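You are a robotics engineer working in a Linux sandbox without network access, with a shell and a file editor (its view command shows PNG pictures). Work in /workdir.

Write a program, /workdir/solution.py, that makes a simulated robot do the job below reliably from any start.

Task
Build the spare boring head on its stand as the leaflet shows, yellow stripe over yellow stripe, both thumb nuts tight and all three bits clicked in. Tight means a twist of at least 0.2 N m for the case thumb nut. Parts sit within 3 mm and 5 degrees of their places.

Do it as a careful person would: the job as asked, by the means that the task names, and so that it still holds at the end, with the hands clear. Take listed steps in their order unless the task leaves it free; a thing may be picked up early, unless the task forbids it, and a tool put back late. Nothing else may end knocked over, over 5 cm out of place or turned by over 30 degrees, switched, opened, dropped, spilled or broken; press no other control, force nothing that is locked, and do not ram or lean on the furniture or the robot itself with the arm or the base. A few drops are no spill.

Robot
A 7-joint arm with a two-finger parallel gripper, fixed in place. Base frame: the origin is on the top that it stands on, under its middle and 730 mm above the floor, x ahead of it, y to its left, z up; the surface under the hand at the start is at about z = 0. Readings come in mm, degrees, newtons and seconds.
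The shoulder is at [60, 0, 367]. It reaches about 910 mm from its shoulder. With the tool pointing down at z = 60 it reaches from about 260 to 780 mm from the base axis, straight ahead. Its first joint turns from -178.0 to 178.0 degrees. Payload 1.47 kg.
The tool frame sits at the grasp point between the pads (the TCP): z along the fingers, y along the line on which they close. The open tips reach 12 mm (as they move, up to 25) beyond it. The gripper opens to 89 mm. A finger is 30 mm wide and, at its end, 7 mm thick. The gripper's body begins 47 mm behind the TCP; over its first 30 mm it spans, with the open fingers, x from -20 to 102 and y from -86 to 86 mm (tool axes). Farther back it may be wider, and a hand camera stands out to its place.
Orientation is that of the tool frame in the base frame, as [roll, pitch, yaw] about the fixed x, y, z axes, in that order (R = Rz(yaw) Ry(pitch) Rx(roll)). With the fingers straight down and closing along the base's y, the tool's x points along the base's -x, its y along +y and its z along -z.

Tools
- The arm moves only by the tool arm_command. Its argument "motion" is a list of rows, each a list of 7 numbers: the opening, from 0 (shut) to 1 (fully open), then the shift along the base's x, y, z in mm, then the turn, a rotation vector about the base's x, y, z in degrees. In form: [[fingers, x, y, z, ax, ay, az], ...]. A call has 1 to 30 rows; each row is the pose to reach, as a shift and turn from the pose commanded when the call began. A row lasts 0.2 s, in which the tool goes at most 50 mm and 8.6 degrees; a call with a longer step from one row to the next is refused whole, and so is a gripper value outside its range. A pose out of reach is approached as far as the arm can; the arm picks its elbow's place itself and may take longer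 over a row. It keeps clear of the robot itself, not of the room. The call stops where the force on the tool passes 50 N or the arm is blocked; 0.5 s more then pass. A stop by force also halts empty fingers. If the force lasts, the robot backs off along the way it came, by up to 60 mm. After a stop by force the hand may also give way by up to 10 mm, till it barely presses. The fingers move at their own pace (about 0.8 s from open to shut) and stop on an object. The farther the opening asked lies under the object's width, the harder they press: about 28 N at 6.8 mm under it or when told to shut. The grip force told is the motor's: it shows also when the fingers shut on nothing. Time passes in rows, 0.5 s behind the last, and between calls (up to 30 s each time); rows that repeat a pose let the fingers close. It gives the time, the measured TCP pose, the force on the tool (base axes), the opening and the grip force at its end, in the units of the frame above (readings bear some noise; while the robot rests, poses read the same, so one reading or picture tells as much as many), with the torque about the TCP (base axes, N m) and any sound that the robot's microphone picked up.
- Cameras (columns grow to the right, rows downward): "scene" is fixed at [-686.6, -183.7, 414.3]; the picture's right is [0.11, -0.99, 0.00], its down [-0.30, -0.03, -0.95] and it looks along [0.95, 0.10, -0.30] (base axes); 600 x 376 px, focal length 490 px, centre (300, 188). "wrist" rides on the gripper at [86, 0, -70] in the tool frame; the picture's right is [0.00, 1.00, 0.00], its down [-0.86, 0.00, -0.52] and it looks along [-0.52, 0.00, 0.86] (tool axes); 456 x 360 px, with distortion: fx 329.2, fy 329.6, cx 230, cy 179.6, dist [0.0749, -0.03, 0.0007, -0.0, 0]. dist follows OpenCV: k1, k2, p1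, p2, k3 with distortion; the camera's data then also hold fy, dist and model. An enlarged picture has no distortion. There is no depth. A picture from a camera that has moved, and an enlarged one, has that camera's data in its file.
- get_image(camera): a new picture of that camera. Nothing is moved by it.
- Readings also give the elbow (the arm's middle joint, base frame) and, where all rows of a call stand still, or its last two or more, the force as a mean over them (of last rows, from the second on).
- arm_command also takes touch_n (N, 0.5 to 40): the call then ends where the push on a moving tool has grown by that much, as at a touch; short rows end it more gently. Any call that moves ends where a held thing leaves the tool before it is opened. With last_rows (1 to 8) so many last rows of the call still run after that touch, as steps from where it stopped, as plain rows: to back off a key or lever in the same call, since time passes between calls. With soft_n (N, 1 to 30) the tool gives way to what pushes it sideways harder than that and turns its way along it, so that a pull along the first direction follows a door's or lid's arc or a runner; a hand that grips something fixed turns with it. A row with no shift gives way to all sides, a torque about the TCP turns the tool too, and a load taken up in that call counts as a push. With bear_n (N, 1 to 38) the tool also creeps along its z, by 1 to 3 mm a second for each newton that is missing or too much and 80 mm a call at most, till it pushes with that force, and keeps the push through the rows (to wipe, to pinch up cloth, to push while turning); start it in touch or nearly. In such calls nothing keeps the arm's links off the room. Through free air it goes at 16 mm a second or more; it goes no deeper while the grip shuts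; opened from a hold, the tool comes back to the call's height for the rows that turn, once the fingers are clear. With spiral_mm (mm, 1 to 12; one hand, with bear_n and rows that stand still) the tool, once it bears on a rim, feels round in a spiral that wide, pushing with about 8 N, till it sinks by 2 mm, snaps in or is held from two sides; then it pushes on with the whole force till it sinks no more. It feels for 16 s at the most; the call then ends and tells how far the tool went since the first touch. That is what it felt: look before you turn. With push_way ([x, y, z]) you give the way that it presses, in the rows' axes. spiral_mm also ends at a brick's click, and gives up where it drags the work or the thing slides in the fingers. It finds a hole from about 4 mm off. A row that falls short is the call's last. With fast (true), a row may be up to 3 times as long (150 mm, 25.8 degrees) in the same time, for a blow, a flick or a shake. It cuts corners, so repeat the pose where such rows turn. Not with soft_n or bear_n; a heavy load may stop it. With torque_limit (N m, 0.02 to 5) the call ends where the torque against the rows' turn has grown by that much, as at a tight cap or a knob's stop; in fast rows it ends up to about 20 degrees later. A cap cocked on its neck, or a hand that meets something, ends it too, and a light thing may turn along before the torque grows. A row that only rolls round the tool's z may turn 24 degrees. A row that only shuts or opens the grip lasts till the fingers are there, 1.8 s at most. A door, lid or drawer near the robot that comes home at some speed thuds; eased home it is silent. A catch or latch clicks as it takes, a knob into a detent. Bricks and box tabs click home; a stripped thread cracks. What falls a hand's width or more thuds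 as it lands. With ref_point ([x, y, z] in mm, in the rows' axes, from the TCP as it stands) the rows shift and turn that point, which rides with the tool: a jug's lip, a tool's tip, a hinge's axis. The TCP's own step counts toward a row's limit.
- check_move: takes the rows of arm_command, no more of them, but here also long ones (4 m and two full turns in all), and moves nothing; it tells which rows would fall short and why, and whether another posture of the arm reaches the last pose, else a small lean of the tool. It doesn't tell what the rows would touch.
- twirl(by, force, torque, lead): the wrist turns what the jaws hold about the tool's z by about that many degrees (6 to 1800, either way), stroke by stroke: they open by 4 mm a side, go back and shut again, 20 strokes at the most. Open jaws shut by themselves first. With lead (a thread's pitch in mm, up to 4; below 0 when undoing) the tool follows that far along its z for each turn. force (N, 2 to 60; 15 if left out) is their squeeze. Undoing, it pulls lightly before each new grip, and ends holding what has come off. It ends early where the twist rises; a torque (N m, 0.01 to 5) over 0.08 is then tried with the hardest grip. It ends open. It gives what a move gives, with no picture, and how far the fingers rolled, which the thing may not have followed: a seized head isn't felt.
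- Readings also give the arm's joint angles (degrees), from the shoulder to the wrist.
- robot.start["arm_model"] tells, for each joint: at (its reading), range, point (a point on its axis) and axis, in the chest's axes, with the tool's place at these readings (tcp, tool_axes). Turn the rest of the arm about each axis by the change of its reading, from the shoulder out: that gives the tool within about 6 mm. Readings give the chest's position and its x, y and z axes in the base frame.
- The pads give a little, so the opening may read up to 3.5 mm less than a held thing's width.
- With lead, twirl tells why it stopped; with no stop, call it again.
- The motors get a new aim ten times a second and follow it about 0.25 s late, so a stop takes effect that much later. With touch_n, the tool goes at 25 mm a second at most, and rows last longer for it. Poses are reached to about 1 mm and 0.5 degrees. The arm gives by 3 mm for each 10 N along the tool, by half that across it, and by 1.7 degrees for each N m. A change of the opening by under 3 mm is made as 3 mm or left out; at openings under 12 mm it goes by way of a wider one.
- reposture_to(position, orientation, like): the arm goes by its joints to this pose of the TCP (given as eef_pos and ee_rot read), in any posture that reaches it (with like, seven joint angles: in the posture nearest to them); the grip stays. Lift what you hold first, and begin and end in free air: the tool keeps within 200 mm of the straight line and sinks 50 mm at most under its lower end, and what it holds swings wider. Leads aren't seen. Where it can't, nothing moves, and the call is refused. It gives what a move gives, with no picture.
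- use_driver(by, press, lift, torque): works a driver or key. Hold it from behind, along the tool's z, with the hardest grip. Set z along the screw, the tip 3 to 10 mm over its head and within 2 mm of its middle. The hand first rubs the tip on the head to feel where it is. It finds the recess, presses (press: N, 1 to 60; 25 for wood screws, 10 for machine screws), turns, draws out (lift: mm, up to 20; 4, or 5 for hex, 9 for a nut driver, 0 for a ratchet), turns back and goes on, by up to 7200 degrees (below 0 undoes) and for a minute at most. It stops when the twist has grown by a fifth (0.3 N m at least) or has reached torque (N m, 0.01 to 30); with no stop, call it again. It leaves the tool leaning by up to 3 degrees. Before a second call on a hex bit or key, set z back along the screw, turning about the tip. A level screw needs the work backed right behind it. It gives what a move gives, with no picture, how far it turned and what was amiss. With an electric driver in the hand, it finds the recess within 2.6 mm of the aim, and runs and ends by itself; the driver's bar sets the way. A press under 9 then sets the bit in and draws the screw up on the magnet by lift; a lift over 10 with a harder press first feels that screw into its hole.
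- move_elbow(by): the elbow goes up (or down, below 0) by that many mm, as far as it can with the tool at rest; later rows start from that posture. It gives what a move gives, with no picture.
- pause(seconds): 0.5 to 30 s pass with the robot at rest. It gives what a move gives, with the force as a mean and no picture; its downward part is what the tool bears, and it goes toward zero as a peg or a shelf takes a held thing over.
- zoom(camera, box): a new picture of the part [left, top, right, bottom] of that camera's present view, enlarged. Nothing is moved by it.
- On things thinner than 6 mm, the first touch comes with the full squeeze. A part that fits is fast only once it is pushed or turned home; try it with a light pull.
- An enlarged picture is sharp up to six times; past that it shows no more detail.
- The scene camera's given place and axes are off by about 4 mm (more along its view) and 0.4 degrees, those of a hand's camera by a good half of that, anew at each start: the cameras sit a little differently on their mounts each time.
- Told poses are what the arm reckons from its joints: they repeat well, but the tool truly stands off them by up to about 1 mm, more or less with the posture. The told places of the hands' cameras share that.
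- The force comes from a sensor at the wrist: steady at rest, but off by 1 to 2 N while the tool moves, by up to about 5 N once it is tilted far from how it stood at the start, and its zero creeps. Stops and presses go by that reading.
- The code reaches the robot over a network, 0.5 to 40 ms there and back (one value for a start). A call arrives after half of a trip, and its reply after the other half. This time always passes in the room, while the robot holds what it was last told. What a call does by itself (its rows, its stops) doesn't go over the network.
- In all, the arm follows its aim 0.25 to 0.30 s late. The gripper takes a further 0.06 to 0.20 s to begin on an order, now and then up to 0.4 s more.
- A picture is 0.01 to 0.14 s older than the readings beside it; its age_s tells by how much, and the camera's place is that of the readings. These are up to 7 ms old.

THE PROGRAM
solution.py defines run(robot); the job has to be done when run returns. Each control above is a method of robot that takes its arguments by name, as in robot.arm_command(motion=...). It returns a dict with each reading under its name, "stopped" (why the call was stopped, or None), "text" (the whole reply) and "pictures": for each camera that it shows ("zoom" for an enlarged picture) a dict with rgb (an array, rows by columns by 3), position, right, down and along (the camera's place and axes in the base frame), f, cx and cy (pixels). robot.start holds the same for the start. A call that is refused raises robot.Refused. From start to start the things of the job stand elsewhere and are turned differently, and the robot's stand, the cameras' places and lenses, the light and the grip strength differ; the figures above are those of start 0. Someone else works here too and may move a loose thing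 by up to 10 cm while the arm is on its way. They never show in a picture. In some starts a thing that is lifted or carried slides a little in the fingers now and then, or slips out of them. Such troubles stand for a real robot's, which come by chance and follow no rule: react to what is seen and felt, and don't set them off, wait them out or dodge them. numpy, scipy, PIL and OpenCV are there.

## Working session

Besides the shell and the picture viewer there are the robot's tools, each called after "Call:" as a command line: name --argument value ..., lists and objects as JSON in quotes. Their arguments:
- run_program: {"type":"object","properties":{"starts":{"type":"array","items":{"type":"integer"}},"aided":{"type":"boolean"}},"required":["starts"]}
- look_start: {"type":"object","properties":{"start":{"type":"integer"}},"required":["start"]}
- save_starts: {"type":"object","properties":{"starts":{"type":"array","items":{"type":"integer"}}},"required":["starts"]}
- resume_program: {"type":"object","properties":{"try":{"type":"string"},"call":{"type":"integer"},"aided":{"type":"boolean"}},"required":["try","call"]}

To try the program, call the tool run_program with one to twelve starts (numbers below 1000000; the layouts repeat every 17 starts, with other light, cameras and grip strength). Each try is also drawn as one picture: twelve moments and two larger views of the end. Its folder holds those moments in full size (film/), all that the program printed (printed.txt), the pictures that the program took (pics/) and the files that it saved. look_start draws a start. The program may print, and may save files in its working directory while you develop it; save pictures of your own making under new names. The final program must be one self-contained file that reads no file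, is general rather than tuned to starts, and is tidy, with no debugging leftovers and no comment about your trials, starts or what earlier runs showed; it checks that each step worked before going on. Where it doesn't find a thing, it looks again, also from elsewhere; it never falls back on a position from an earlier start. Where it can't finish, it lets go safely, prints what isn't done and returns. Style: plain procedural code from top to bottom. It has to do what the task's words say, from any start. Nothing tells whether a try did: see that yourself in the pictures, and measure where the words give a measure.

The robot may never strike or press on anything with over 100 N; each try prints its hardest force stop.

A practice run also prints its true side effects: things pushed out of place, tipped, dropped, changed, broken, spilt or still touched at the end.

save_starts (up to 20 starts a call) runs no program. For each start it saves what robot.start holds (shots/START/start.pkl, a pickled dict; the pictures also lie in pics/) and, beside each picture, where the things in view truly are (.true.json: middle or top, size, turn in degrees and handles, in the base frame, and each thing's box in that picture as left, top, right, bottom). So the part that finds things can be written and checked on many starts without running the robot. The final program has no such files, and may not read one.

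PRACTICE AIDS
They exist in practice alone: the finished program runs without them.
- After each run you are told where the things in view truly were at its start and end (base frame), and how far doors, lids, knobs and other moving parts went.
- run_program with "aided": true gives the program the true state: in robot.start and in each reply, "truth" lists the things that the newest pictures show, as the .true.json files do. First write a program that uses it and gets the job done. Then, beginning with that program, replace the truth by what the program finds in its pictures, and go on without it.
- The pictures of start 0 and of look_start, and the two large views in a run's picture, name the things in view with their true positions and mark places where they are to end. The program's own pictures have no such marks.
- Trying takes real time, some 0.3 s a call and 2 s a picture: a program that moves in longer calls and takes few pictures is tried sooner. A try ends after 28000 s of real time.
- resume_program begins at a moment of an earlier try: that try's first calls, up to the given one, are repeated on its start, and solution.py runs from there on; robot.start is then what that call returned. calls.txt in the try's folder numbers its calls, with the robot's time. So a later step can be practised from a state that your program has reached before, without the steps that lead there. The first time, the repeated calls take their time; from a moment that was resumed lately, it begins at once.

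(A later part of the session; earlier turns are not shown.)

```bash
cd /workdir && cat src/g_grasp.py src/h_survey.py src/i_parts.py src/k_run.py
```

```text
# ---------------------------------------------------------------- choosing how to hold a thing
# A grip is (lean, height, side, depth, spare): the fingers lean by that much against the thing's axis and take it
# at a height on it, which then lies side mm off the pads' middle and depth mm behind their tips; before and after,
# they stand spare mm wider than the thing.

SPINS = np.arange(0.0, 360.0, 7.5)
HOLDS = {"pin": (8.0, [(23, 6)], [(14, 3), (19, 3)]),
         "bush": (19.0, [(15.5, 4.5)], [(13.5, 4)]),
         "drive spindle": (15.0, [(57, 10), (62, 6)], [(56, 5), (61, 5)]),
         "side spindle": (15.0, [(48, 10), (53, 6)], [(47, 5), (52, 5)]),
         "bearing": (21.0, [(7.5, 4.5)], [(8, 3.5)]),
         "case": (48.0, [(32, 12)], [(30, 10)]),
         "nut": (26.0, [(12, 6)], [(12, 5)]),
         "drill": (10.0, [(30, 5)], [(30, 4)]),
         "cup bit": (35.0, [(49.5, 6)], [(49.5, 6)])}


def grips_for(kind):
    """All grips of a kind of thing, with what each costs: straight, central and roomy ones first."""
    _, straight, leaning = HOLDS[kind]
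    leans = [0.0] + [sign * lean for lean in (12, 20, 27, 35, 45, 55, 70, 90, 110, 125, 135, 145, 160) for sign in (1, -1)]
    grips = []
    for lean in leans + [180.0]:
        spots = straight if lean == 0 else leaning if lean != 180 else [(leaning[0][0], 5)]
        for rank, (height, depth) in enumerate(spots):
            for side in (0.0, 5.0, -5.0, 9.0, -9.0):
                for spare in (9.0, 5.0):
                    cost = (lean != 0) * 2.5 + abs(lean) / 12 + abs(side) / 6 + rank + (spare < 9) * 0.7
                    grips.append((cost, (lean, height, side, depth, spare)))
    return sorted(grips)


def tool_poses(item, grip, spins):
    """Where the tool stands when it holds a thing with a grip, for each turn about the thing's axis."""
    lean, height, side, depth, _ = grip
    rot = item["rot"] @ turn(np.outer(spins, UP)) @ pointing_down(0.0, lean)
    return along(item, height) - rot @ [side, 0.0, fingertip(HOLDS[item["kind"]][0]) - depth], rot


def finger_gap(p, rot, widths, solids):
    """The gap that the fingers leave at these openings. A top that they come down on may be nearer than a side."""
    points = np.vstack([finger_points(width) for width in widths])
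    return tool_gap(p + 1.5 * UP, rot, points, solids, 8.0)


def rate_poses(p, rot, widths, solids, ways, least=1.2):
    """What each pose of the tool costs; infinite where the hand or the arm has no room, there or at the end of one
    of the ways (steps in the base frame) that lead off from it."""
    costs = np.full(len(p), np.inf)
    rows = np.flatnonzero((rot[:, 2, 2] < -0.52) & (np.abs(rot[:, 2, 1]) < 0.45))
    ways = [np.broadcast_to(way, p.shape) for way in ways]
    if len(rows):
        room = tool_gap(p[rows], rot[rows], hand_balls(max(widths)), solids, 15.0)
        rows, room = rows[room > 0], room[room > 0]
    if len(rows):
        gaps = finger_gap(p[rows], rot[rows], widths, solids)
        for way in ways:
            for length in (6.0, 16.0, 35.0):
                gaps = np.minimum(gaps, finger_gap(p[rows] + length * unit(way[rows]), rot[rows], widths[-1:], solids))
        rows, room, gaps = rows[gaps > least], room[gaps > least], gaps[gaps > least]
    if len(rows):
        q, good = inverse(p[rows], rot[rows])
        room = np.minimum(room, arm_gap(q, solids, 15.0))
        for way in ways:
            above, fine = inverse(p[rows] + way[rows], rot[rows], q)
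            good &= fine & (body_gap(above, solids, max(widths)) > 0)
        strain = np.maximum(np.abs(q[:, 6]) - 120, 0) / 40 + np.abs(wrap(q[:, 4])) / 60 + np.abs(q[:, 6]) / 400
        costs[rows] = np.where(good & (room > 0), 9 / gaps + 6 / (room + 2) + strain + 4 * np.abs(rot[rows, 2, 1]), np.inf)
    return costs


def spins_of(kind):
    return np.array([0.0, 180.0]) if kind == "case" else SPINS


def rate_taking(item, grip, solids, least):
    p, rot = tool_poses(item, grip, spins_of(item["kind"]))
    width = HOLDS[item["kind"]][0]
    return rate_poses(p, rot, [width, width + grip[4]], solids, [-60 * rot[:, :, 2], 50 * UP], least)


def rate_placing(goal, grip, solids):
    p, rot = tool_poses(goal, grip, spins_of(goal["kind"]))
    width = HOLDS[goal["kind"]][0]
    return rate_poses(p, rot, [width, width + 5.0], solids, [-45 * rot[:, :, 2], (goal.get("travel", 0) + 30) * UP])


def plan_move(item, goals, straight=False, least=1.2):
    """The best way to take a thing and set it at one of the goals: a dict of grip, the two spins and the goal."""
    solids, best = obstacles(item), None
    for cost, grip in grips_for(item["kind"]):
        if straight and grip[0] != 0 or best and cost + 3.6 > best["cost"]:
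            break
        fitting = [goal for goal in goals if tool_poses(goal, grip, SPINS)[1][:, 2, 2].min() < -0.52]
        taking = rate_taking(item, grip, solids, least) if fitting else np.array([np.inf])
        if best and cost + taking.min() + 1.6 > best["cost"] or np.isinf(taking.min()):
            continue
        for goal in fitting:
            placing = rate_placing(goal, grip, solids)
            total = cost + taking.min() + placing.min()
            if total < (best["cost"] if best else np.inf):
                spins = spins_of(item["kind"])
                best = dict(cost=total, grip=grip, goal=goal, take=spins[taking.argmin()], put=spins[placing.argmin()])
    return best


def free_spots(item, count=3):
    """Places on the bench with much room round them, in easy reach."""
    spots = np.array([COLUMN + r * heading(a) for r in range(300, 600, 35) for a in range(-100, 101, 5)])
    solids = obstacles(item)[:-1]
    room = np.min([gap_to(solid, spots + height * UP) for solid in solids for height in (10, 120)], axis=0)
    merit = np.minimum(room, 150) - 0.15 * np.abs(np.linalg.norm(spots - COLUMN, axis=1) - 430)
    merit -= 0.02 * np.linalg.norm(spots - W["stand"]["pos"], axis=1) + 1000 * ~on_bench(spots, 90.0)
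    chosen = []
    for _ in range(count):
        chosen.append(spots[merit.argmax()])
        merit[np.linalg.norm(spots - chosen[-1], axis=1) < 80] -= 1000
    return chosen


def plan_next_move(item, seat):
    """Straight into its seat if that can be done; else onto the bench, nearer to upright, for a better grip."""
    kind = item["kind"]
    for least in (1.2, -1.5):
        plan = plan_move(item, [seat], kind in ("bearing", "nut", "bush"), least)
        if plan:
            return plan
        spots = free_spots(item)
        if kind == "case":
            stages = [[thing(kind, spot, about_z(bearing_of(spot - COLUMN))) for spot in spots]]
        else:
            lying = [resting(kind, SHAPES[kind]["lies"], bearing_of(spot - COLUMN) + yaw, spot)
                     for spot in spots[:2] for yaw in (0, 180, 90, -90)]
            stages = [[resting(kind, 0.0, 0.0, spot) for spot in spots]] * (kind not in ("drill", "cup bit")) + [lying]
        for goals in stages:
            plan = plan_move(item, goals, False, least)
            if plan:
                return plan
    return None


# ---------------------------------------------------------------- looking over the bench

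def look_round(azimuth):
    """Turns the hand once round, high up and close to the column, and gives what it saw."""
    radius = 240 if arm_gap(tucked(azimuth, 240, 0)[None], ROBOT_BODY)[0] > 10 else 290
    rolls = np.linspace(-168, 168, 9) * (1 if joints()[6] < 0 else -1)
    return [wide_view() for roll in rolls if swing(tucked(azimuth, radius, roll))]


def bench_cells(centre=COLUMN, radius=880.0):
    """Points all over the bench, within a radius of a centre, where a part could lie."""
    cells = level_grid(radius, 22.0) + [centre[0], centre[1], 14.0]
    cells = cells[on_bench(cells, 5.0) & (np.linalg.norm((cells - centre)[:, :2], axis=1) < radius)]
    for item in W["things"]:
        if item["kind"] in SLABS:
            for solid in solids_of(item)[:3]:
                cells[gap_to(solid, cells) < 0, 2] = solid["centre"][2] + solid["half"][2] + 10
    return cells


def viewpoints(cells, wanted):
    """Poses of the tool from which each cell is seen a wanted number of times, from different sides."""
    grid = [(a, r, roll, tilt) for a in range(-165, 166, 15) for r in (250, 340, 430, 520, 610)
            for roll in (0, 60, -60, 115, -115, 160, -160) for tilt in (0, 22)]
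    p = np.array([COLUMN + r * heading(a) + 325 * UP for a, r, _, _ in grid])
    rot = np.array([pointing_down(a + roll, tilt) for a, _, roll, tilt in grid])
    near = np.linalg.norm(p[:, None, :2] - cells[::5, :2], axis=-1).min(axis=1) < 330
    p, rot = p[near], rot[near]
    q, good = inverse(p, rot)
    solids = obstacles()
    good[good] = body_gap(q[good], solids, W["full width"]) > 25
    p, rot = p[good], rot[good]
    rays = cells - (p + rot @ LENS_PLACE)[:, None]
    local = rays @ rot @ LENS_AXES.T
    x, y = (local[..., k] / np.maximum(local[..., 2], 1.0) for k in (0, 1))
    seen = (np.abs(x) < 0.61) & (np.abs(y) < 0.47) & ((y < 0.12) | (np.abs(x) < 0.33))
    blocking = [solid for solid in solids if solid["half"].max() > 20 and solid is not BENCH_TOP]
    for k in range(len(p)):
        seen[k, seen[k]] = ~hidden_by(blocking, cells[seen[k]], p[k] + rot[k] @ LENS_PLACE)
    worth = seen * np.clip((720 - np.linalg.norm(rays, axis=-1)) / 220, 0, 1)
    rays, need, chosen = unit(rays), np.full(len(cells), float(wanted)), []
    while len(chosen) < 16:
        gains = np.minimum(worth, need) @ need
        best = gains.argmax()
        if gains[best] < 5:
            break
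        chosen.append(best)
        need = np.maximum(need - worth[best], 0)
        worth[seen[best] & (np.sum(rays * rays[best], axis=-1) > np.cos(np.radians(14)))] = 0
    chosen.sort(key=lambda k: bearing_of(p[k] - COLUMN), reverse=bool(joints()[0] > 0))
    return [(p[k], rot[k]) for k in chosen]


def survey(cells, wanted=2.5):
    set_fingers(W["full width"])
    return [wide_view() for p, rot in viewpoints(cells, wanted) if travel(p, rot)]


def close_looks(spot, radius):
    """Two enlarged views of a spot, from close by and from different sides."""
    rot = np.array([pointing_down(yaw, tilt) for tilt in (0, 22, -15) for yaw in range(0, 360, 15)] * 2)
    distance, rays = np.repeat([230.0, 330.0], len(rot) // 2), rot @ LENS_AXES[2]
    eyes = spot - distance[:, None] * rays
    p = eyes - rot @ LENS_PLACE
    q, good = inverse(p, rot)
    good[good] = body_gap(q[good], obstacles(), W["full width"]) > 20
    others = [solid for solid in obstacles()[:-1] if 14 < gap_to(solid, spot) < 250]
    around = spot + level_grid(10.0, 10.0)
    costs = np.array([6 * hidden_by(others, around, eye).mean() if fine else np.inf for eye, fine in zip(eyes, good)])
    costs += distance / 70 + np.abs(q[:, 4]) / 60
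    views = []
    set_fingers(W["full width"])
    for _ in range(5):
        best = np.argmin(costs + np.abs(q - joints()).max(axis=1) / 150)
        if len(views) == 2 or np.isinf(costs[best]):
            break
        if travel(p[best], rot[best]):
            views.append(close_view(spot, radius))
            costs += np.maximum(45 - angle_between(rays, rays[best]), 0) / 7
        costs[best] = np.inf
    return views


# ---------------------------------------------------------------- finding the parts

COLOURS = {"bronze": lambda bright, red, yellow: (red > 0.29) & (red < 0.52) & (yellow > 0.4),
           "brass": lambda bright, red, yellow: (red > 0.08) & (red < 0.3) & (yellow > 0.55),
           "orange": lambda bright, red, yellow: (red > 0.46) & (yellow > 0.2),
           "red": lambda bright, red, yellow: (red > 0.17) & (yellow < 0.2),
           "black": lambda bright, red, yellow: (bright < -0.65) & (np.abs(red) < 0.2),
           "cream": lambda bright, red, yellow: (bright > -0.55) & (np.abs(red) < 0.15) & (yellow < 0.25),
           "steel": lambda bright, red, yellow: (np.abs(red) < 0.12) & (np.abs(yellow) < 0.2)}


def colour_match(item, views):
    """How well the views show a part's colour where it should be, from 0 to 1."""
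    shape = SHAPES[item["kind"]]
    colour, low, high, radius = shape["paint"]
    spots = np.vstack([ring(radius, height, 24)[0] for height in (low, high)]
                      + [ring(np.interp(height, *shape["outside"].T), height, 24)[0]
                         for height in np.linspace(low + 1, high - 1, 4) if high > low])
    right = []
    for view in views:
        eye = camera_of(view)[0]
        points = item["pos"] + spots[unhidden(shape, spots, (eye - item["pos"]) @ item["rot"])] @ item["rot"].T
        if len(points):
            nearby = np.array([[0, 0], [1, 1], [1, -1], [-1, 1], [-1, -1]]) * 0.7 / pixel_size(view, points[0])
            bright, red, yellow = tints(sample(view["rgb"], project(view, points) + nearby[:, None]))
            around = project(view, middle(item) + np.vstack([ring(r, 0.0, 20)[0] for r in (20, 26, 32)]))
            bright -= np.median(tints(sample(view["rgb"], np.clip(around, 0, np.array(view["open"].shape[::-1]) - 1)))[0])
            seen = shows(view, points) & ~hidden_by(item.get("behind", []), points, eye)
            right += list(COLOURS[colour](bright, red, yellow).any(axis=0)[seen])
    return min(np.mean(right) / (0.3 if colour == "red" else 0.6), 1.0) if len(right) > 8 else 0.75


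def large_solids():
    return ROBOT_BODY + [solid for item in W["things"] if item["kind"] not in SHAPES for solid in solids_of(item)[:3]]


def busy_spots(views, cells):
    """The cells round which the views show corners, each with its best views and the solids that may hide it."""
    solids, sizes, amounts = large_solids(), [], []
    for view in (coarser(view, cells.mean(axis=0)) for view in views):
        seen = shows(view, cells) & ~hidden_by(solids, cells + 6 * UP, view["place"])
        sizes.append(np.where(seen, np.linalg.norm(cells - view["place"], axis=1) / view["f"], np.inf))
        ways = np.array([cv2.blur(np.clip(way / 20 - 1, 0, 1, dtype=np.float32), (41, 41)) for way in edge_maps(view)])
        corners = np.minimum(ways[:4], ways[4:]).max(axis=0)
        amounts.append(sample(corners, project(view, cells)) - np.percentile(corners, 35))
    spots = []
    for cell, size, amount in zip(cells, np.transpose(sizes), np.transpose(amounts)):
        best = [k for k in np.argsort(size)[:4] if np.isfinite(size[k])]
        if len(best) >= min(len(views), 2) and np.median(amount[best]) > 0.045:
            spots.append((cell, [views[k] for k in best], [solid for solid in solids if gap_to(solid, cell) < 100]))
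    return spots


def tops_under(spot, margin):
    """The heights of the tops on which a part within margin of a spot could rest, with what they belong to."""
    tops = [(0.0, "bench")]
    for item in W["things"]:
        for solid in solids_of(item)[:3:2] if item["kind"] in SLABS else []:
            gap = gap_to(dict(solid, half=solid["half"] * [1, 1, 100]), spot)
            if gap < margin:
                tops = (tops if gap > -margin else []) + [(solid["centre"][2] + solid["half"][2], item["kind"])]
    return tops


def guesses(kind, spot, tilts, yaw_step):
    """All the ways in which a part could rest at a spot with these tilts, and how odd each would be."""
    shape = SHAPES[kind]
    for top, owner in tops_under(spot, 12.0):
        for tilt in tilts:
            odd = 0.06 * (top > 0) + 0.02 * (tilt > 0) + 0.04 * (tilt not in shape["rests"])
            for yaw in [0] if tilt % 180 == 0 else np.arange(0, 180 if (kind, tilt) == ("pin", 90) else 360, yaw_step):
                yield dict(resting(kind, tilt, yaw, np.r_[spot[:2], top]), odd=odd, sunk=False)
        if 0 in tilts and owner in shape.get("sunk", {}):
            yield dict(resting(kind, 0, 0, np.r_[spot[:2], shape["sunk"][owner]]), odd=0.0, sunk=True)


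def refit(item, views, reach=2.0):
    """Fits a resting part: an upright one can only slide, any other can also turn and tip."""
    if abs(item["rot"][2, 2]) > 0.999:
        return fit(item, views, (4, 4, 0.3, 0, 0, 0), reach)
    return fit(item, views, (4, 4, 1.5, 4, 4, 10), reach)


def overlap(item, other):
    """How deep the axis of a part lies in another thing."""
    spine = np.array([along(item, share * SHAPES[item["kind"]]["length"]) for share in np.linspace(0.1, 0.9, 9)])
    return -min(gap_to(solid, spine).min() for solid in solids_of(other))


def candidates_for(kind, spots, tilts):
    """The likeliest places of a kind of part, each fitted and with its match."""
    rough = [(search(dict(guess, behind=solids), views[:3], 12.0), views) for spot, views, solids in spots
             for guess in guesses(kind, spot, tilts, 15 if len(spots) > 12 else 8)]
    rough = sorted(rough, key=lambda pair: pair[0]["odd"] - pair[0]["match"])[:120]
    found = []
    for score, item, views in sorted(((item["match"] * colour_match(item, views), item, views) for item, views in rough),
                                     key=lambda triple: triple[1]["odd"] - triple[0]):
        near = [np.linalg.norm(middle(item) - middle(other)) < 12 for other in found]
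        if score > 0.18 and sum(near) < 4 and len(found) < 8 + 4 * missing(kind):
            item = refit(item, views)
            score = (item["match"] + 1.3 * search(item, views, 1.5)["match"]) / 2 / SHAPES[kind].get("whole", 1.0)
            found.append(dict(item, match=score * colour_match(item, views) - item["odd"]))
    return found


def missing(kind):
    return SHAPES[kind]["count"] - sum(item["kind"] == kind for item in W["things"])


def find_parts(views, cells, limits):
    """Adds to the known things those missing parts that the views show in the cells. It tries them upright, then
    lying, then leaning; limits are the matches that it is content with after each of these."""
    spots, candidates = busy_spots(views, cells) if views and len(cells) else [], []
    for stage, enough in zip(("upright", "lying", "leaning"), limits):
        for kind, shape in SHAPES.items():
            tilts = [tilt for tilt in shape["rests"] if (tilt % 180 == 0) == (stage == "upright")]
            if missing(kind):
                candidates += candidates_for(kind, spots, [22.0, 45.0, 66.0] if stage == "leaning" else tilts)
        for item in sorted(candidates, key=lambda item: (0.25 - item["match"]) * len(sketch(item["kind"], 45)[0]) ** 0.3):
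            others = [other for other in W["things"] if other["kind"] in SHAPES or not item["sunk"]]
            if item["match"] > enough and missing(item["kind"]) and all(overlap(item, other) < -2.0 for other in others):
                W["things"].append(item)
                spots = [spot for spot in spots if np.linalg.norm((spot[0] - middle(item))[:2]) > 16]


def loose_parts():
    return [item for item in W["things"] if item["kind"] in SHAPES and "seat" not in item]


def forget(*items):
    W["things"] = [other for other in W["things"] if not any(other is item for item in items)]


def inspect(spot):
    """Looks closely at a spot for whatever part is missing. Tells whether it saw the spot."""
    views = close_looks(spot, 55.0)
    known = list(W["things"])
    find_parts(views, bench_cells(spot, 33.0), (0.7, 0.7, 0.42))
    for item in W["things"][len(known):]:
        item["sure"] = True
    return bool(views)


def take_stock(views, cells):
    """Finds the missing parts in these views and takes a close look at each find that is not plain."""
    for _ in range(6):
        find_parts(views, cells, (0.5, 0.42, 0.36))
        unsure = [item for item in loose_parts() if not item.get("sure") and (item["odd"] > 0 or item["match"] < 0.56)]
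        for item in unsure:
            forget(item)
            if not inspect(middle(item)):
                W["things"].append(dict(item, sure=True))
            cells = cells[np.linalg.norm((cells - middle(item))[:, :2], axis=1) > 24]
        if not unsure:
            break


# ---------------------------------------------------------------- the whole job

def begin(robot):
    W.clear()
    W.update({"robot": robot, "now": robot.start, "heard": "", "free force": np.zeros(3), "shut": False, "held": None,
              "full width": robot.start["grip_width"], "mount error": np.zeros(6), "things": [], "walls": []})
    W["aim"] = measured_pose()
    learn_arm(robot.start)


def learn_room():
    """Finds the stand, the leaflet and the walls. Tells whether the hand may now move about."""
    azimuth = np.clip(bearing_of(measured_pose()[0] - COLUMN), -50, 50)
    views = []
    for _ in range(3):
        views += look_round(azimuth)
        W["stand"] = find_stand(views) if views else None
        leaflet = W["stand"] and find_leaflet(views)
        if leaflet:
            W["things"] = [W["stand"], leaflet]
            find_walls(views)
            find_slabs(views)
            return True
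        azimuth -= np.copysign(20, azimuth)
    return False


def find_slabs(views):
    for kind in ("spindle holder", "bit holder", "case"):
        known = [item for item in W["things"] if item["kind"] == kind]
        slab = None if known and "seat" in known[0] else find_slab(kind, views)
        if slab:
            forget(*known)
            W["things"].append(slab)


def calibrate():
    """Looks at the stand from right above it, at two heights and with the hand turned four ways. That gives the
    camera's place on the hand, and the stand's place as the arm reckons it there."""
    stand, views = W["stand"], []
    azimuth = bearing_of(stand["pos"] - COLUMN)
    for height, rolls in ((270.0, (-135, -45, 45, 135)), (165.0, (135, 45, -45, -135))):
        views += [wide_view() for roll in rolls if travel(at(stand, 0, 0, height), pointing_down(azimuth + roll))]
    if len(views) > 2:
        stand.update(settle(stand, views, True))
    return len(views) > 2 and stand["match"] > 0.5


def learn_bench():
    cells = bench_cells()
    views = survey(cells)
    W["things"][1] = find_leaflet(views) or W["things"][1]
    find_walls(views)
    find_slabs(views)
    take_stock(views, bench_cells())
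```

```bash
cd /workdir && cat src/e_room.py; cat dev/lib.py dev/build.py dev/data.py dev/t9.py dev/x3.py; ls /tmp/room*.pkl
```

```text
# ---------------------------------------------------------------- finding the large things

MAP_STEP = 4.0
MAP_LINE = np.arange(-900.0, 900.0, MAP_STEP)


def map_points(height):
    x, y = np.meshgrid(MAP_LINE + 200.0, MAP_LINE)
    return np.stack([x, y, np.full_like(x, height)], -1)


def level_map(views, height, things=()):
    """What the views show at a height, past these things, as seen from above: colours, and where there are any."""
    points, solids = map_points(height), ROBOT_BODY + [solid for item in things for solid in solids_of(item)[:3]]
    rgb, steepest = np.zeros(points.shape, np.float32), np.zeros(points.shape[:2])
    for view in views:
        place, axes = camera_of(view)
        rays = unit(points - place)
        merit = shows(view, points) * (-rays[..., 2] + 0.3 * (rays @ axes[2]))
        better = merit > steepest
        better[better] = ~hidden_by(solids, points[better], place)
        rgb[better] = sample(cv2.blur(view["rgb"], (4, 4)), project(view, points))[better]
        steepest[better] = merit[better]
    return rgb, steepest > 0


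def best_places(evidence, allowed, patches, turns, count):
    """Scores, positions and turns at which a pattern of (x, y, length, width, weight) patches fits a map best."""
    found, pivot = [], (len(MAP_LINE) / 2.0,) * 2
    for yaw in turns:
        warp = cv2.getRotationMatrix2D(pivot, float(yaw), 1.0)
        turned = cv2.warpAffine(evidence.astype(np.float32), warp, evidence.shape, borderMode=cv2.BORDER_REPLICATE)
        score = 100.0 * cv2.warpAffine(allowed.astype(np.float32), warp, evidence.shape, flags=cv2.INTER_NEAREST)
        for x, y, length, width, weight in patches:
            mean = cv2.blur(turned, (2 * int(length / MAP_STEP / 2) + 1, 2 * int(width / MAP_STEP / 2) + 1))
            score = score + weight * np.roll(mean, (-round(y / MAP_STEP), -round(x / MAP_STEP)), (0, 1))
        for _ in range(count):
            row, column = np.unravel_index(score.argmax(), score.shape)
            cell = cv2.invertAffineTransform(warp) @ [column, row, 1.0]
            found.append((score[row, column], np.r_[cell * MAP_STEP + MAP_LINE[0] + [200.0, 0.0], 0.0], yaw))
            score[max(row - 3, 0):row + 4, max(column - 3, 0):column + 4] = -np.inf
    places = []
    for score, pos, yaw in sorted(found, key=lambda place: -place[0]):
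        if len(places) < count and all(np.linalg.norm(pos - p) > 10 or abs(wrap(yaw - y)) > 8 for _, p, y in places):
            places.append((score, pos, yaw))
    return places


def slab_patches(length, width):
    """Inside counts for, a band all round against."""
    inner, outer = length * width, (length + 40) * (width + 40)
    return [(0, 0, length, width, 1 + inner / (outer - inner)), (0, 0, length + 40, width + 40, -outer / (outer - inner))]


FLAT = (8, 8, 0, 0, 0, 4)
MOUNT_SLACK = (2.0, 2.0, 3.0, 0.35, 0.35, 0.35)


def settle(slab, views, calibrate=False):
    """Slides and turns a large thing onto its edges, from a rough guess. To calibrate, each view finds it on its own,
    and the camera's mount is set so that they agree."""
    views = [view for view in views if shows(view, middle(slab))[0]]
    groups = [[view] for view in views] if calibrate and views else [views]
    found = max(([search(dict(slab, rot=about_z(angle) @ slab["rot"]), group, 16.0) for group in groups]
                 for angle in np.arange(-7.5, 8, 1.5)), key=lambda items: sum(item["match"] for item in items))
    if len(found) == 1:
        return fit(found[0], views, FLAT, 3.0)
    pixels = [project(view, middle(item)) for view, item in zip(views, found)]

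    def misses(guess):
        W["mount error"] = guess[2:]
        centre = middle(slab) + np.r_[guess[:2], 0.0]
        return np.r_[np.ravel([project(view, centre) - pixel for view, pixel in zip(views, pixels)]), guess[2:] / MOUNT_SLACK]

    guess = optimize.least_squares(misses, np.zeros(8), loss="soft_l1").x
    W["mount error"] = guess[2:]
    slab = dict(found[0], pos=slab["pos"] + np.r_[guess[:2], 0.0])
    for reach in (3.0, 2.0):
        slab = fit(slab, views, FLAT, reach, mount_slack=MOUNT_SLACK)
    return slab


def find_stand(views):
    """Finds the stand by its blue plate and tells by its holes which way round it is. This also calibrates the camera."""
    rgb, seen = level_map(views, 10.0)
    near = seen & (np.linalg.norm(map_points(0.0) - [300.0, 0.0, 0.0], axis=-1) < 330)
    W["bench tint"] = np.zeros(2)
    W["bench tint"] = np.array([np.median(tint[near]) for tint in tints(rgb)[1:]])
    _, red, yellow = tints(rgb)
    blue = np.where(seen, np.clip((-red - yellow - 0.08) / 0.1, 0, 1), 0.2)
    ways = []
    for _, pos, yaw in best_places(blue, seen, slab_patches(200, 120), range(0, 180, 3), 3):
        for half in (0, 180):
            W["mount error"] = np.zeros(6)
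            ways.append((settle(thing("stand", pos, about_z(yaw + half)), views, True), W["mount error"]))
    stand, W["mount error"] = max(ways, key=lambda way: way[0]["match"])
    return stand if stand["match"] > 0.5 else None


def find_leaflet(views):
    """Finds the leaflet behind the stand by the white margin along its foot. Its frame: the middle of the foot,
    y to the front."""
    rgb, seen = level_map(views, 0.0)
    local = (map_points(0.0) - W["stand"]["pos"]) @ W["stand"]["rot"]
    behind = seen & (local[..., 1] < -80) & (local[..., 1] > -340) & (np.abs(local[..., 0]) < 260)
    bright = tints(rgb)[0]
    bright = np.clip(bright, *np.percentile(bright[behind], [25, 90]))
    patches = [(0, -8, 410, 10, 1.0), (0, 8, 410, 10, -1.0), (0, -60, 410, 100, 0.3), (0, 40, 410, 60, -0.3),
               (-232, -8, 36, 10, -0.2), (232, -8, 36, 10, -0.2), (-192, -8, 36, 10, 0.2), (192, -8, 36, 10, 0.2)]
    places = best_places(bright, behind, patches, bearing_of(W["stand"]["rot"][:, 0]) + np.arange(-30, 31), 4)
    leaflet = max((settle(thing("leaflet", pos, about_z(yaw)), views) for _, pos, yaw in places), key=lambda item: item["match"])
    return leaflet if leaflet["match"] > 0.5 else None


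def find_walls(views):
    """Finds the bench's edges, square to the stand, and takes a wall to stand at each unless floor or table shows."""
    rgb, seen = level_map(views, 0.0, W["things"])
    colours = np.stack(tints(rgb), -1) * [0.15, 1.0, 1.0]
    colours[ndimage.binary_dilation(~seen, iterations=2)] = np.nan
    origin, out = W["stand"]["pos"], np.arange(-900.0, 900.0, 2.0)
    W["walls"], W["bench"] = [], []
    for axis in (0, 1):
        normal, lengthwise = W["stand"]["rot"][:, axis], W["stand"]["rot"][:, 1 - axis]
        grid = origin + out[:, None, None] * normal + np.linspace(-0.45, 0.45, 90)[:, None] * BENCH[1 - axis] * lengthwise
        cells = (grid[..., :2] - [200.0, 0.0] - MAP_LINE[0]) / MAP_STEP
        strips = np.ma.masked_invalid(sample(colours, cells, False))
        strips[np.any((cells < 0) | (cells > len(MAP_LINE) - 1), axis=-1)] = np.ma.masked
        changes = np.roll(strips, -4, axis=0) - np.roll(strips, 4, axis=0)
        sizes = np.linalg.norm(np.ma.median(changes, axis=1).filled(0.0), axis=1)
        sizes = ndimage.uniform_filter1d(np.tanh(sizes / 0.08) * np.clip(changes[..., 0].count(axis=1) / 20, 0, 1), 7)
        span = int(BENCH[axis] / 2)
        low = np.argmax((sizes + np.roll(sizes, -span)) * (out < -200) * (out + BENCH[axis] > 200))
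        for side, row in ((-1, low), (1, low + span)):
            edge = side * (out[row] + normal @ origin)
            W["bench"].append((side * normal, edge))
            beyond = strips[np.clip(row + side * np.arange(8, 70), 0, len(out) - 1)]
            no_wall = np.ma.mean((beyond[..., 1] > 0.025) | (beyond[..., 2] < 0.0)) if beyond.count() > 600 else 0.0
            if no_wall < 0.3 and edge - side * normal @ COLUMN > 200:
                W["walls"].append(box(side * normal * (edge + 2996.0), W["stand"]["rot"], [3000.0] * 3))


def on_bench(points, margin=0.0):
    return np.all([points @ normal < edge - margin for normal, edge in W["bench"]], axis=0)


def find_slab(kind, views):
    """Finds a wooden holder by its colour, or the case by its yellow stripe."""
    length, width, top, _ = SLABS[kind]
    rgb, seen = level_map(views, top, [item for item in W["things"] if item["kind"] not in [kind, *SHAPES]])
    _, red, yellow = tints(rgb)
    seen &= on_bench(map_points(0.0), 5.0)
    if kind == "case":
        colour = seen * (yellow > 0.6) * (red < 0.3) * 1.0
        patches = [(0, 20, 52, 6, 1.0), (0, 4, 150, 20, -1.0), (-56, 20, 40, 6, -0.5), (56, 20, 40, 6, -0.5)]
    else:
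        colour = np.where(seen, (red > 0.1) & (yellow > 0.12) & (yellow < 0.65), 0.2)
        patches = slab_patches(length + 4, width + 4)
    places = best_places(colour, seen, patches, range(0, 360 if kind == "case" else 180, 3), 6)
    slab = max((settle(thing(kind, pos, about_z(yaw)), views) for _, pos, yaw in places), key=lambda item: item["match"])
    return slab if slab["match"] > 0.45 else None
import pickle,sys,time,glob,json
exec(''.join(open(f).read() for f in sorted(glob.glob('/workdir/src/*.py'))))
np.set_printoptions(suppress=True,precision=2,linewidth=170)
def draw(view,items,sc=1.0,col=(0,255,0)):
    im=cv2.resize(view['rgb'],None,fx=sc,fy=sc,interpolation=cv2.INTER_CUBIC).copy()
    for it in items:
        P,_=visible_edges(it,view,max(0.7,3*pixel_size(view,middle(it))/sc))
        for u in (project(view,P)+.5)*sc-.5: im[int(np.clip(round(u[1]),0,im.shape[0]-1)),int(np.clip(round(u[0]),0,im.shape[1]-1))]=col
    return im
def show(ims,cols,out='/workdir/pics/m.png'):
    h=max(i.shape[0] for i in ims); w=max(i.shape[1] for i in ims); M=np.zeros((h*((len(ims)+cols-1)//cols),w*cols,3),np.uint8)
    for k,i in enumerate(ims): M[k//cols*h:k//cols*h+i.shape[0],k%cols*w:k%cols*w+i.shape[1]]=i
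    cv2.imwrite(out,M[...,::-1])
def loadpic(f,width=88.8):
    d=json.load(open(f[:-4]+'.json')); return make_view(cv2.imread(f)[...,::-1].copy(),d,d['f'],[d['cx'],d['cy']],width)
def yaw_of(it): return round(float(bearing_of(it['rot'][:,0])),1)
W['mount error']=np.zeros(6)
import sys,glob
src=''.join(open(f).read() for f in sorted(glob.glob('/workdir/src/*.py')))
for extra in sys.argv[1:]: src+='\n'+open(extra).read()
open('/workdir/solution.py','w').write(src)
exec(open('/workdir/dev/lib.py').read())
NAMES={'bronze bush':'bush','side spindle':'side spindle','drive spindle':'drive spindle','needle bearing':'bearing','dowel pin':'pin','gear case':'case','case thumb nut':'nut','dowel drill':'drill','hinge cup bit':'cup bit'}
class Rb: pass
def unpack(d):
    return dict({k:d[k] for k in ('place','axes','f','centre')},rgb=cv2.imdecode(d['png'],1),open=cv2.imdecode(d['open'],0))
def load(n):
    D=pickle.load(open(glob.glob(f'/workdir/runs/02[678]_start{102+n}/survey.pkl')[0],'rb'))
    r=Rb(); r.start=D['start']; begin(r)
    T=list(D['truth'])+list(D['start'].get('truth',[]))
    for f in glob.glob(f'/workdir/shots/{n}/pics/*.true.json'): T+=json.load(open(f))['things']
    truth=[]
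    for t in T:
        if not any(t['name']==u['name'] and np.linalg.norm(np.subtract(t['centre'],u['centre']))<4 for u in truth): truth.append(t)
    for t in truth: t['kind']=NAMES.get(t['name'],t['name'])
    views=[unpack(v) for v in D['views']]
    return views[:D['n']],views[D['n']:],truth
import os
def room(n):
    hub,sv,truth=load(n); f=f'/tmp/room{n}.pkl'
    if not os.path.exists(f):
        for k in range(0,len(hub),9):
            views=hub[k:k+9]; st=W['stand']=find_stand(views); L=st and find_leaflet(views)
            if L: break
        W['things']=[st,L]; find_walls(views); e0=W['mount error']; m0=st['match']
        refine_room(views+sv)
        print(n,len(hub),len(sv),W['mount error'],round(m0,2),len(W['walls']),[(t['kind'][:3],t['pos'][:2].round().tolist(),yaw_of(t),round(float(t['match']),2)) for t in W['things']])
        pickle.dump({k:W[k] for k in ('stand','things','walls','bench','bench tint','mount error')},open(f,'wb'))
    W.update(pickle.load(open(f,'rb')))
    return sv,truth
def true_item(t):
    k=t['kind']; L=SHAPES[k]['length']; best=[]
    if 'tilt' not in t: t['tilt']=0
    for yaw in (range(0,360,10) if 3<t['tilt']<177 else [0]):
        rot=about_z(yaw)@turn([0,t['tilt'],0]); best.append(thing(k,np.array(t['centre'])-rot[:,2]*L/2,rot))
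    return best
exec(open('/workdir/dev/data.py').read())
for n in map(int,sys.argv[1:]):
    sv,truth=room(n); t0=time.time(); c=bench_cells(); ns=len(busy_spots(sv,c)); find_parts(sv,c,(0.5,0.42,0.36))
    P=[p for p in W['things'] if p['kind'] in SHAPES]; T=[t for t in truth if t['kind'] in SHAPES]; bad=[]
    for p in P:
        tilt=angle_between(p['rot'][:,2],UP)
        t=[t for t in T if t['kind']==p['kind'] and np.linalg.norm(middle(p)-t['centre'])<3.5 and abs(tilt-t['tilt'])<6]
        if t: T.remove(t[0])
        else: bad.append(('FALSE',p['kind'],middle(p).round().tolist(),round(tilt),round(float(p['match']),2)))
    print(n,ns,round(time.time()-t0),'s',[(p['kind'][:3],round(float(p['match']),2)) for p in sorted(P,key=lambda p:p['match'])[:3]],bad,[('MISS',t['kind'],t['centre'],t['tilt']) for t in T],flush=True)
    pickle.dump(W['things'],open(f'/tmp/things{n}.pkl','wb'))
def run(robot):
    np.set_printoptions(suppress=True,precision=1,linewidth=170)
    begin(robot)
    for az,r,roll in ((-28,285,-168),(-28,285,-126),(-28,285,0),(-28,300,0),(-28,320,0),(-28,340,0),(-20,300,0),(-40,300,0),(-10,260,0),(0,240,0)):
        q=tucked(az,r,roll); p,rot=[x[0] for x in forward(q)[:2]]
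        try:
            note(robot.reposture_to(position=p.tolist(), like=q.tolist(),orientation=Rotation.from_matrix(rot).as_euler("xyz", degrees=True).tolist()))
            print(az,r,roll,joints().round(),W['now']['elbow'],arm_gap(joints()[None],ROBOT_BODY))
        except robot.Refused as e: print(az,r,roll,'REF',str(e)[:300],arm_gap(q[None],ROBOT_BODY))
/tmp/room0.pkl
/tmp/room1.pkl
/tmp/room10.pkl
/tmp/room11.pkl
/tmp/room12.pkl
/tmp/room13.pkl
/tmp/room14.pkl
/tmp/room15.pkl
/tmp/room16.pkl
/tmp/room2.pkl
/tmp/room3.pkl
/tmp/room4.pkl
/tmp/room5.pkl
/tmp/room6.pkl
/tmp/room7.pkl
/tmp/room8.pkl
/tmp/room9.pkl
```

View /workdir/start0/pics/000_scene.png

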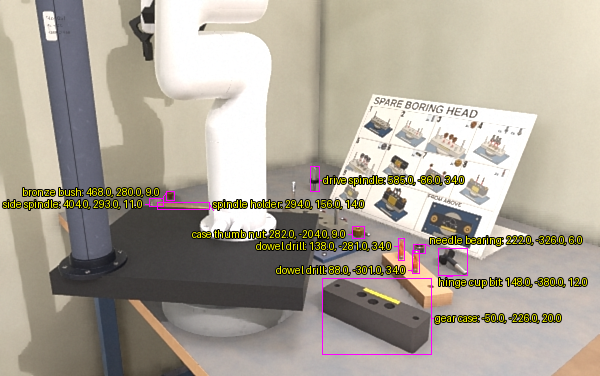

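```bash
cd /workdir && cat dev/x0.py dev/x1.py dev/x2.py; cat dev/base0.py; ls runs runs/029_start103 pics | head -90
```

```text
def measured_pose():
    return np.array(W["now"]["eef_pos"]), Rotation.from_euler("xyz", W["now"]["ee_rot"], degrees=True).as_matrix()
def b(r):
    ex=[l[:230] for l in r['text'].split('\n') if not l.startswith(('chest','elbow','joint','time_s','eef','ee_rot','ft_force','moment','grip_','stops so'))]
    return f"p{r['eef_pos']} r{r['ee_rot']} F{r['ft_force']} M{r['moment']} w{r['grip_width']} gf{r['grip_force']} {ex}"
def rel(d=(0,0,0),rv=(0,0,0),g=None,n=None,hold=2,say=None,**kw):
    g=W['g'] if g is None else g; W['g']=g; d=np.array(d,float); rv=np.array(rv,float)
    n=n or int(max(1,np.ceil(np.linalg.norm(d)/40),np.ceil(np.linalg.norm(rv)/8)))
    r=W['robot'].arm_command(motion=[[float(g),*map(float,d*k/n),*map(float,rv*k/n)] for k in list(range(1,n+1))+[n]*hold],**kw); W['now']=r
    if say is not None or r['stopped']: print(say,b(r))
    return r
def to(p,R=None,**kw):
    p0,R0=measured_pose(); return rel(np.array(p)-p0,(0,0,0) if R is None else turn_of(R@R0.T),**kw)
def xinit(robot,g):
    W['robot']=robot; W['now']=robot.start; W['g']=g; W['mount error']=np.zeros(6); np.set_printoptions(suppress=True,precision=2,linewidth=170)
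def tru(*names):
    z=W['robot'].zoom(camera='wrist',box=[0,0,456,360])
    print([(t['name'],t['centre'],t.get('tilt')) for t in z['truth'] if any(n in t['name'] for n in names) and t['centre'][2]>40])
def pic(): W['robot'].zoom(camera='wrist',box=[150,220,310,346])
def s(r): return f"{r['eef_pos']} {r['ee_rot']} F{r['ft_force']} M{r['moment']} w{r['grip_width']}"+''.join(' |'+l[:200] for l in r['text'].split('\n') if not l.startswith(('chest','elbow','joint','time_s','eef','ee_rot','ft_force','moment','grip_','stops so','mean f')))
def tell(r,t,*names):
    W['now']=r; z=W['robot'].zoom(camera='wrist',box=[0,0,456,360])
    print(t,s(r),[(t['centre'],t['tilt'],t['yaw']) for t in z.get('truth',[]) if any(n in t['name'] for n in names) and t['centre'][2]>40])
def goto(p,yaw,tilt=0,**kw):
    to(p,pointing_down(yaw,tilt),**kw); return to(p,pointing_down(yaw,tilt))
def wobble(amp,f,dz,per=6):
    ph=np.arange(1,31)*2*np.pi/per; env=np.r_[np.ones(28),0,0]; c,sn=np.cos(ph)*env,np.sin(ph)*env; o=0*c
    W['now']=W['robot'].arm_command(motion=np.array([o+W['g'],o,o,o,amp*c,amp*sn,o]).T.tolist(),bear_n=f,ref_point=[0,0,dz]); return W['now']
def run(robot):
    xinit(robot,39/89); rel([0,0,100]); 
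    W['now']=robot.reposture_to(position=[330,-300,250],orientation=[180,0,0],like=[-48,-10,0,130,0,50,-48])
    goto([202,-323,180],0,g=24/89); goto([202,-323,110],0); pic()
    goto([202,-323,53],0); tell(rel(g=0,hold=3),'grip'); tell(rel([0,0,25],n=6),'lift'); rel([0,0,120]); pic()
    goto([424.6,-255.7,190],0); goto([424.6,-255.7,163],0); p,R=measured_pose()
    v=close_view(p+[0,0,-45],25)
    be=fit(thing('drill',p+[0,0,-48],np.eye(3)),[v],(1,1,0.3,1,1,0),1.5)
    sp=fit(thing('side spindle',[423.7,-255.5,51],np.eye(3)),[v],(1.5,1.5,0,0,0,0),1.5)
    print(be['pos'],be['match'],along(sp,59),sp['match']); d=along(sp,59)-be['pos']; rel(d+[0,0,1])
    for k in range(20):
        f=np.array(W['now']['ft_force']); r=rel([0.5*f[0]-0.04*f[2],0.5*f[1]+0.03*f[2],-2.5],n=2); tell(r,k,'drill')
        if 'click' in r['text'] or r['ft_force'][2]>30: break
    pic()
import pickle,time
def pack(v): return dict({k:v[k] for k in ('place','axes','f','centre')},png=cv2.imencode('.png',v['rgb'])[1],open=cv2.imencode('.png',v['open'])[1])
TR={}
_wide=wide_view
ALL=[]
def wide_view():
    v=_wide(); ALL.append(pack(v))
    z=W['robot'].zoom(camera='wrist',box=[0,0,456,360])
    for t in z.get('truth',[]): TR[(t['name'],tuple(t['centre']))]=t
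    ALL[-1]['truth']=z.get('truth'); ALL[-1]['q']=joints()
    return v
def run(robot):
    np.set_printoptions(suppress=True,precision=1,linewidth=170)
    t=time.time(); begin(robot); ok=learn_room(); n=len(ALL)
    if ok:
        c=bench_cells(); t1=time.time(); vp=viewpoints(c,2.5); t2=time.time()
        v=survey(c)
        print(len(vp),len(v),'walls',len(W['walls']),[x['kind'][:3] for x in W['things']],round(t2-t1),round(time.time()-t),len(TR))
    else: print('NO ROOM')
    pickle.dump(dict(views=ALL,n=n,truth=list(TR.values()),start={k:v for k,v in robot.start.items() if k not in('pictures','text')}),open('survey.pkl','wb'))
import numpy as np, pickle, time
from scipy.spatial.transform import Rotation as Ro
S = {}
def Rof(r): return Ro.from_euler('xyz', r["ee_rot"], degrees=True).as_matrix()
def init(robot):
    S['robot']=robot; S['r']=robot.start; S['p']=np.array(robot.start['eef_pos']); S['R']=Rof(robot.start); S['g']=1.0
def down(yaw, tilt=0):
    """tool x points along yaw; tilt>0 turns the camera view toward straight down"""
    return (Ro.from_euler('z',yaw,degrees=True)*Ro.from_euler('x',180,degrees=True)*Ro.from_euler('y',tilt,degrees=True)).as_matrix()
def rows_to(p,R,g,step=45,astep=8,hold=1):
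    d=np.array(p,float)-S['p']; rv=Ro.from_matrix(R@S['R'].T).as_rotvec(degrees=True)
    n=int(max(1,np.ceil(np.linalg.norm(d)/step),np.ceil(np.linalg.norm(rv)/astep)))
    return [[g,*(d*k/n),*(rv*k/n)] for k in list(range(1,n+1))+[n]*hold]
def go(p=None,R=None,g=None,step=45,astep=8,hold=1,**kw):
    p=S['p'] if p is None else np.array(p,float); R=S['R'] if R is None else R; g=S['g'] if g is None else g
    while True:
        rows=rows_to(p,R,g,step,astep,hold); part=rows[:30]
        r=S['robot'].arm_command(motion=[[float(v) for v in x] for x in part],**kw)
        S['r']=r; S['g']=g
        if r['stopped'] or np.linalg.norm(np.array(r['eef_pos'])-S['p']-np.array(part[-1][1:4]))>8:
            print('STOP',r['text']); S['p']=np.array(r['eef_pos']); S['R']=Rof(r); return r
        S['p']=S['p']+np.array(part[-1][1:4]); S['R']=Ro.from_rotvec(part[-1][4:],degrees=True).as_matrix()@S['R']
        if len(rows)<=30: return r
CAM=np.array([86,0,-70.]); ALONG=np.array([-0.517,0,0.856])
def view_pose(t,yaw,tilt,dist):
    R=down(yaw,tilt); return np.array(t,float)-R@(CAM+ALONG*dist),R
def zoomc(z,cx=228,cy=180):
    w,h=228/z,180/z
    return S['robot'].zoom(camera='wrist',box=[cx-w,cy-h,cx+w,cy+h])
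def brief(r): return ' | '.join(l for l in r['text'].split('\n') if not l.startswith(('chest','elbow')))
pics:
m.png
n.png
ov0.png
ov1.png
ov2.png

runs:
002_start1
003_start0
004_start7
006_start11
007_start11
008_start2
009_start11
010_start2
010_start34
011_start11
012_start11
013_start11
014_start11
015_start11
016_start11
017_start11
018_start11
019_start11
020_start11
021_start11
022_start11
023_start11
024_start11
025_start3
026_start102
026_start105
026_start113
027_start103
027_start104
027_start106
027_start107
027_start108
027_start109
027_start110
028_start111
028_start112
028_start114
028_start115
028_start116
028_start117
028_start118
029_start103

runs/029_start103:
calls.txt
film
film.png
printed.txt
solution.py
```

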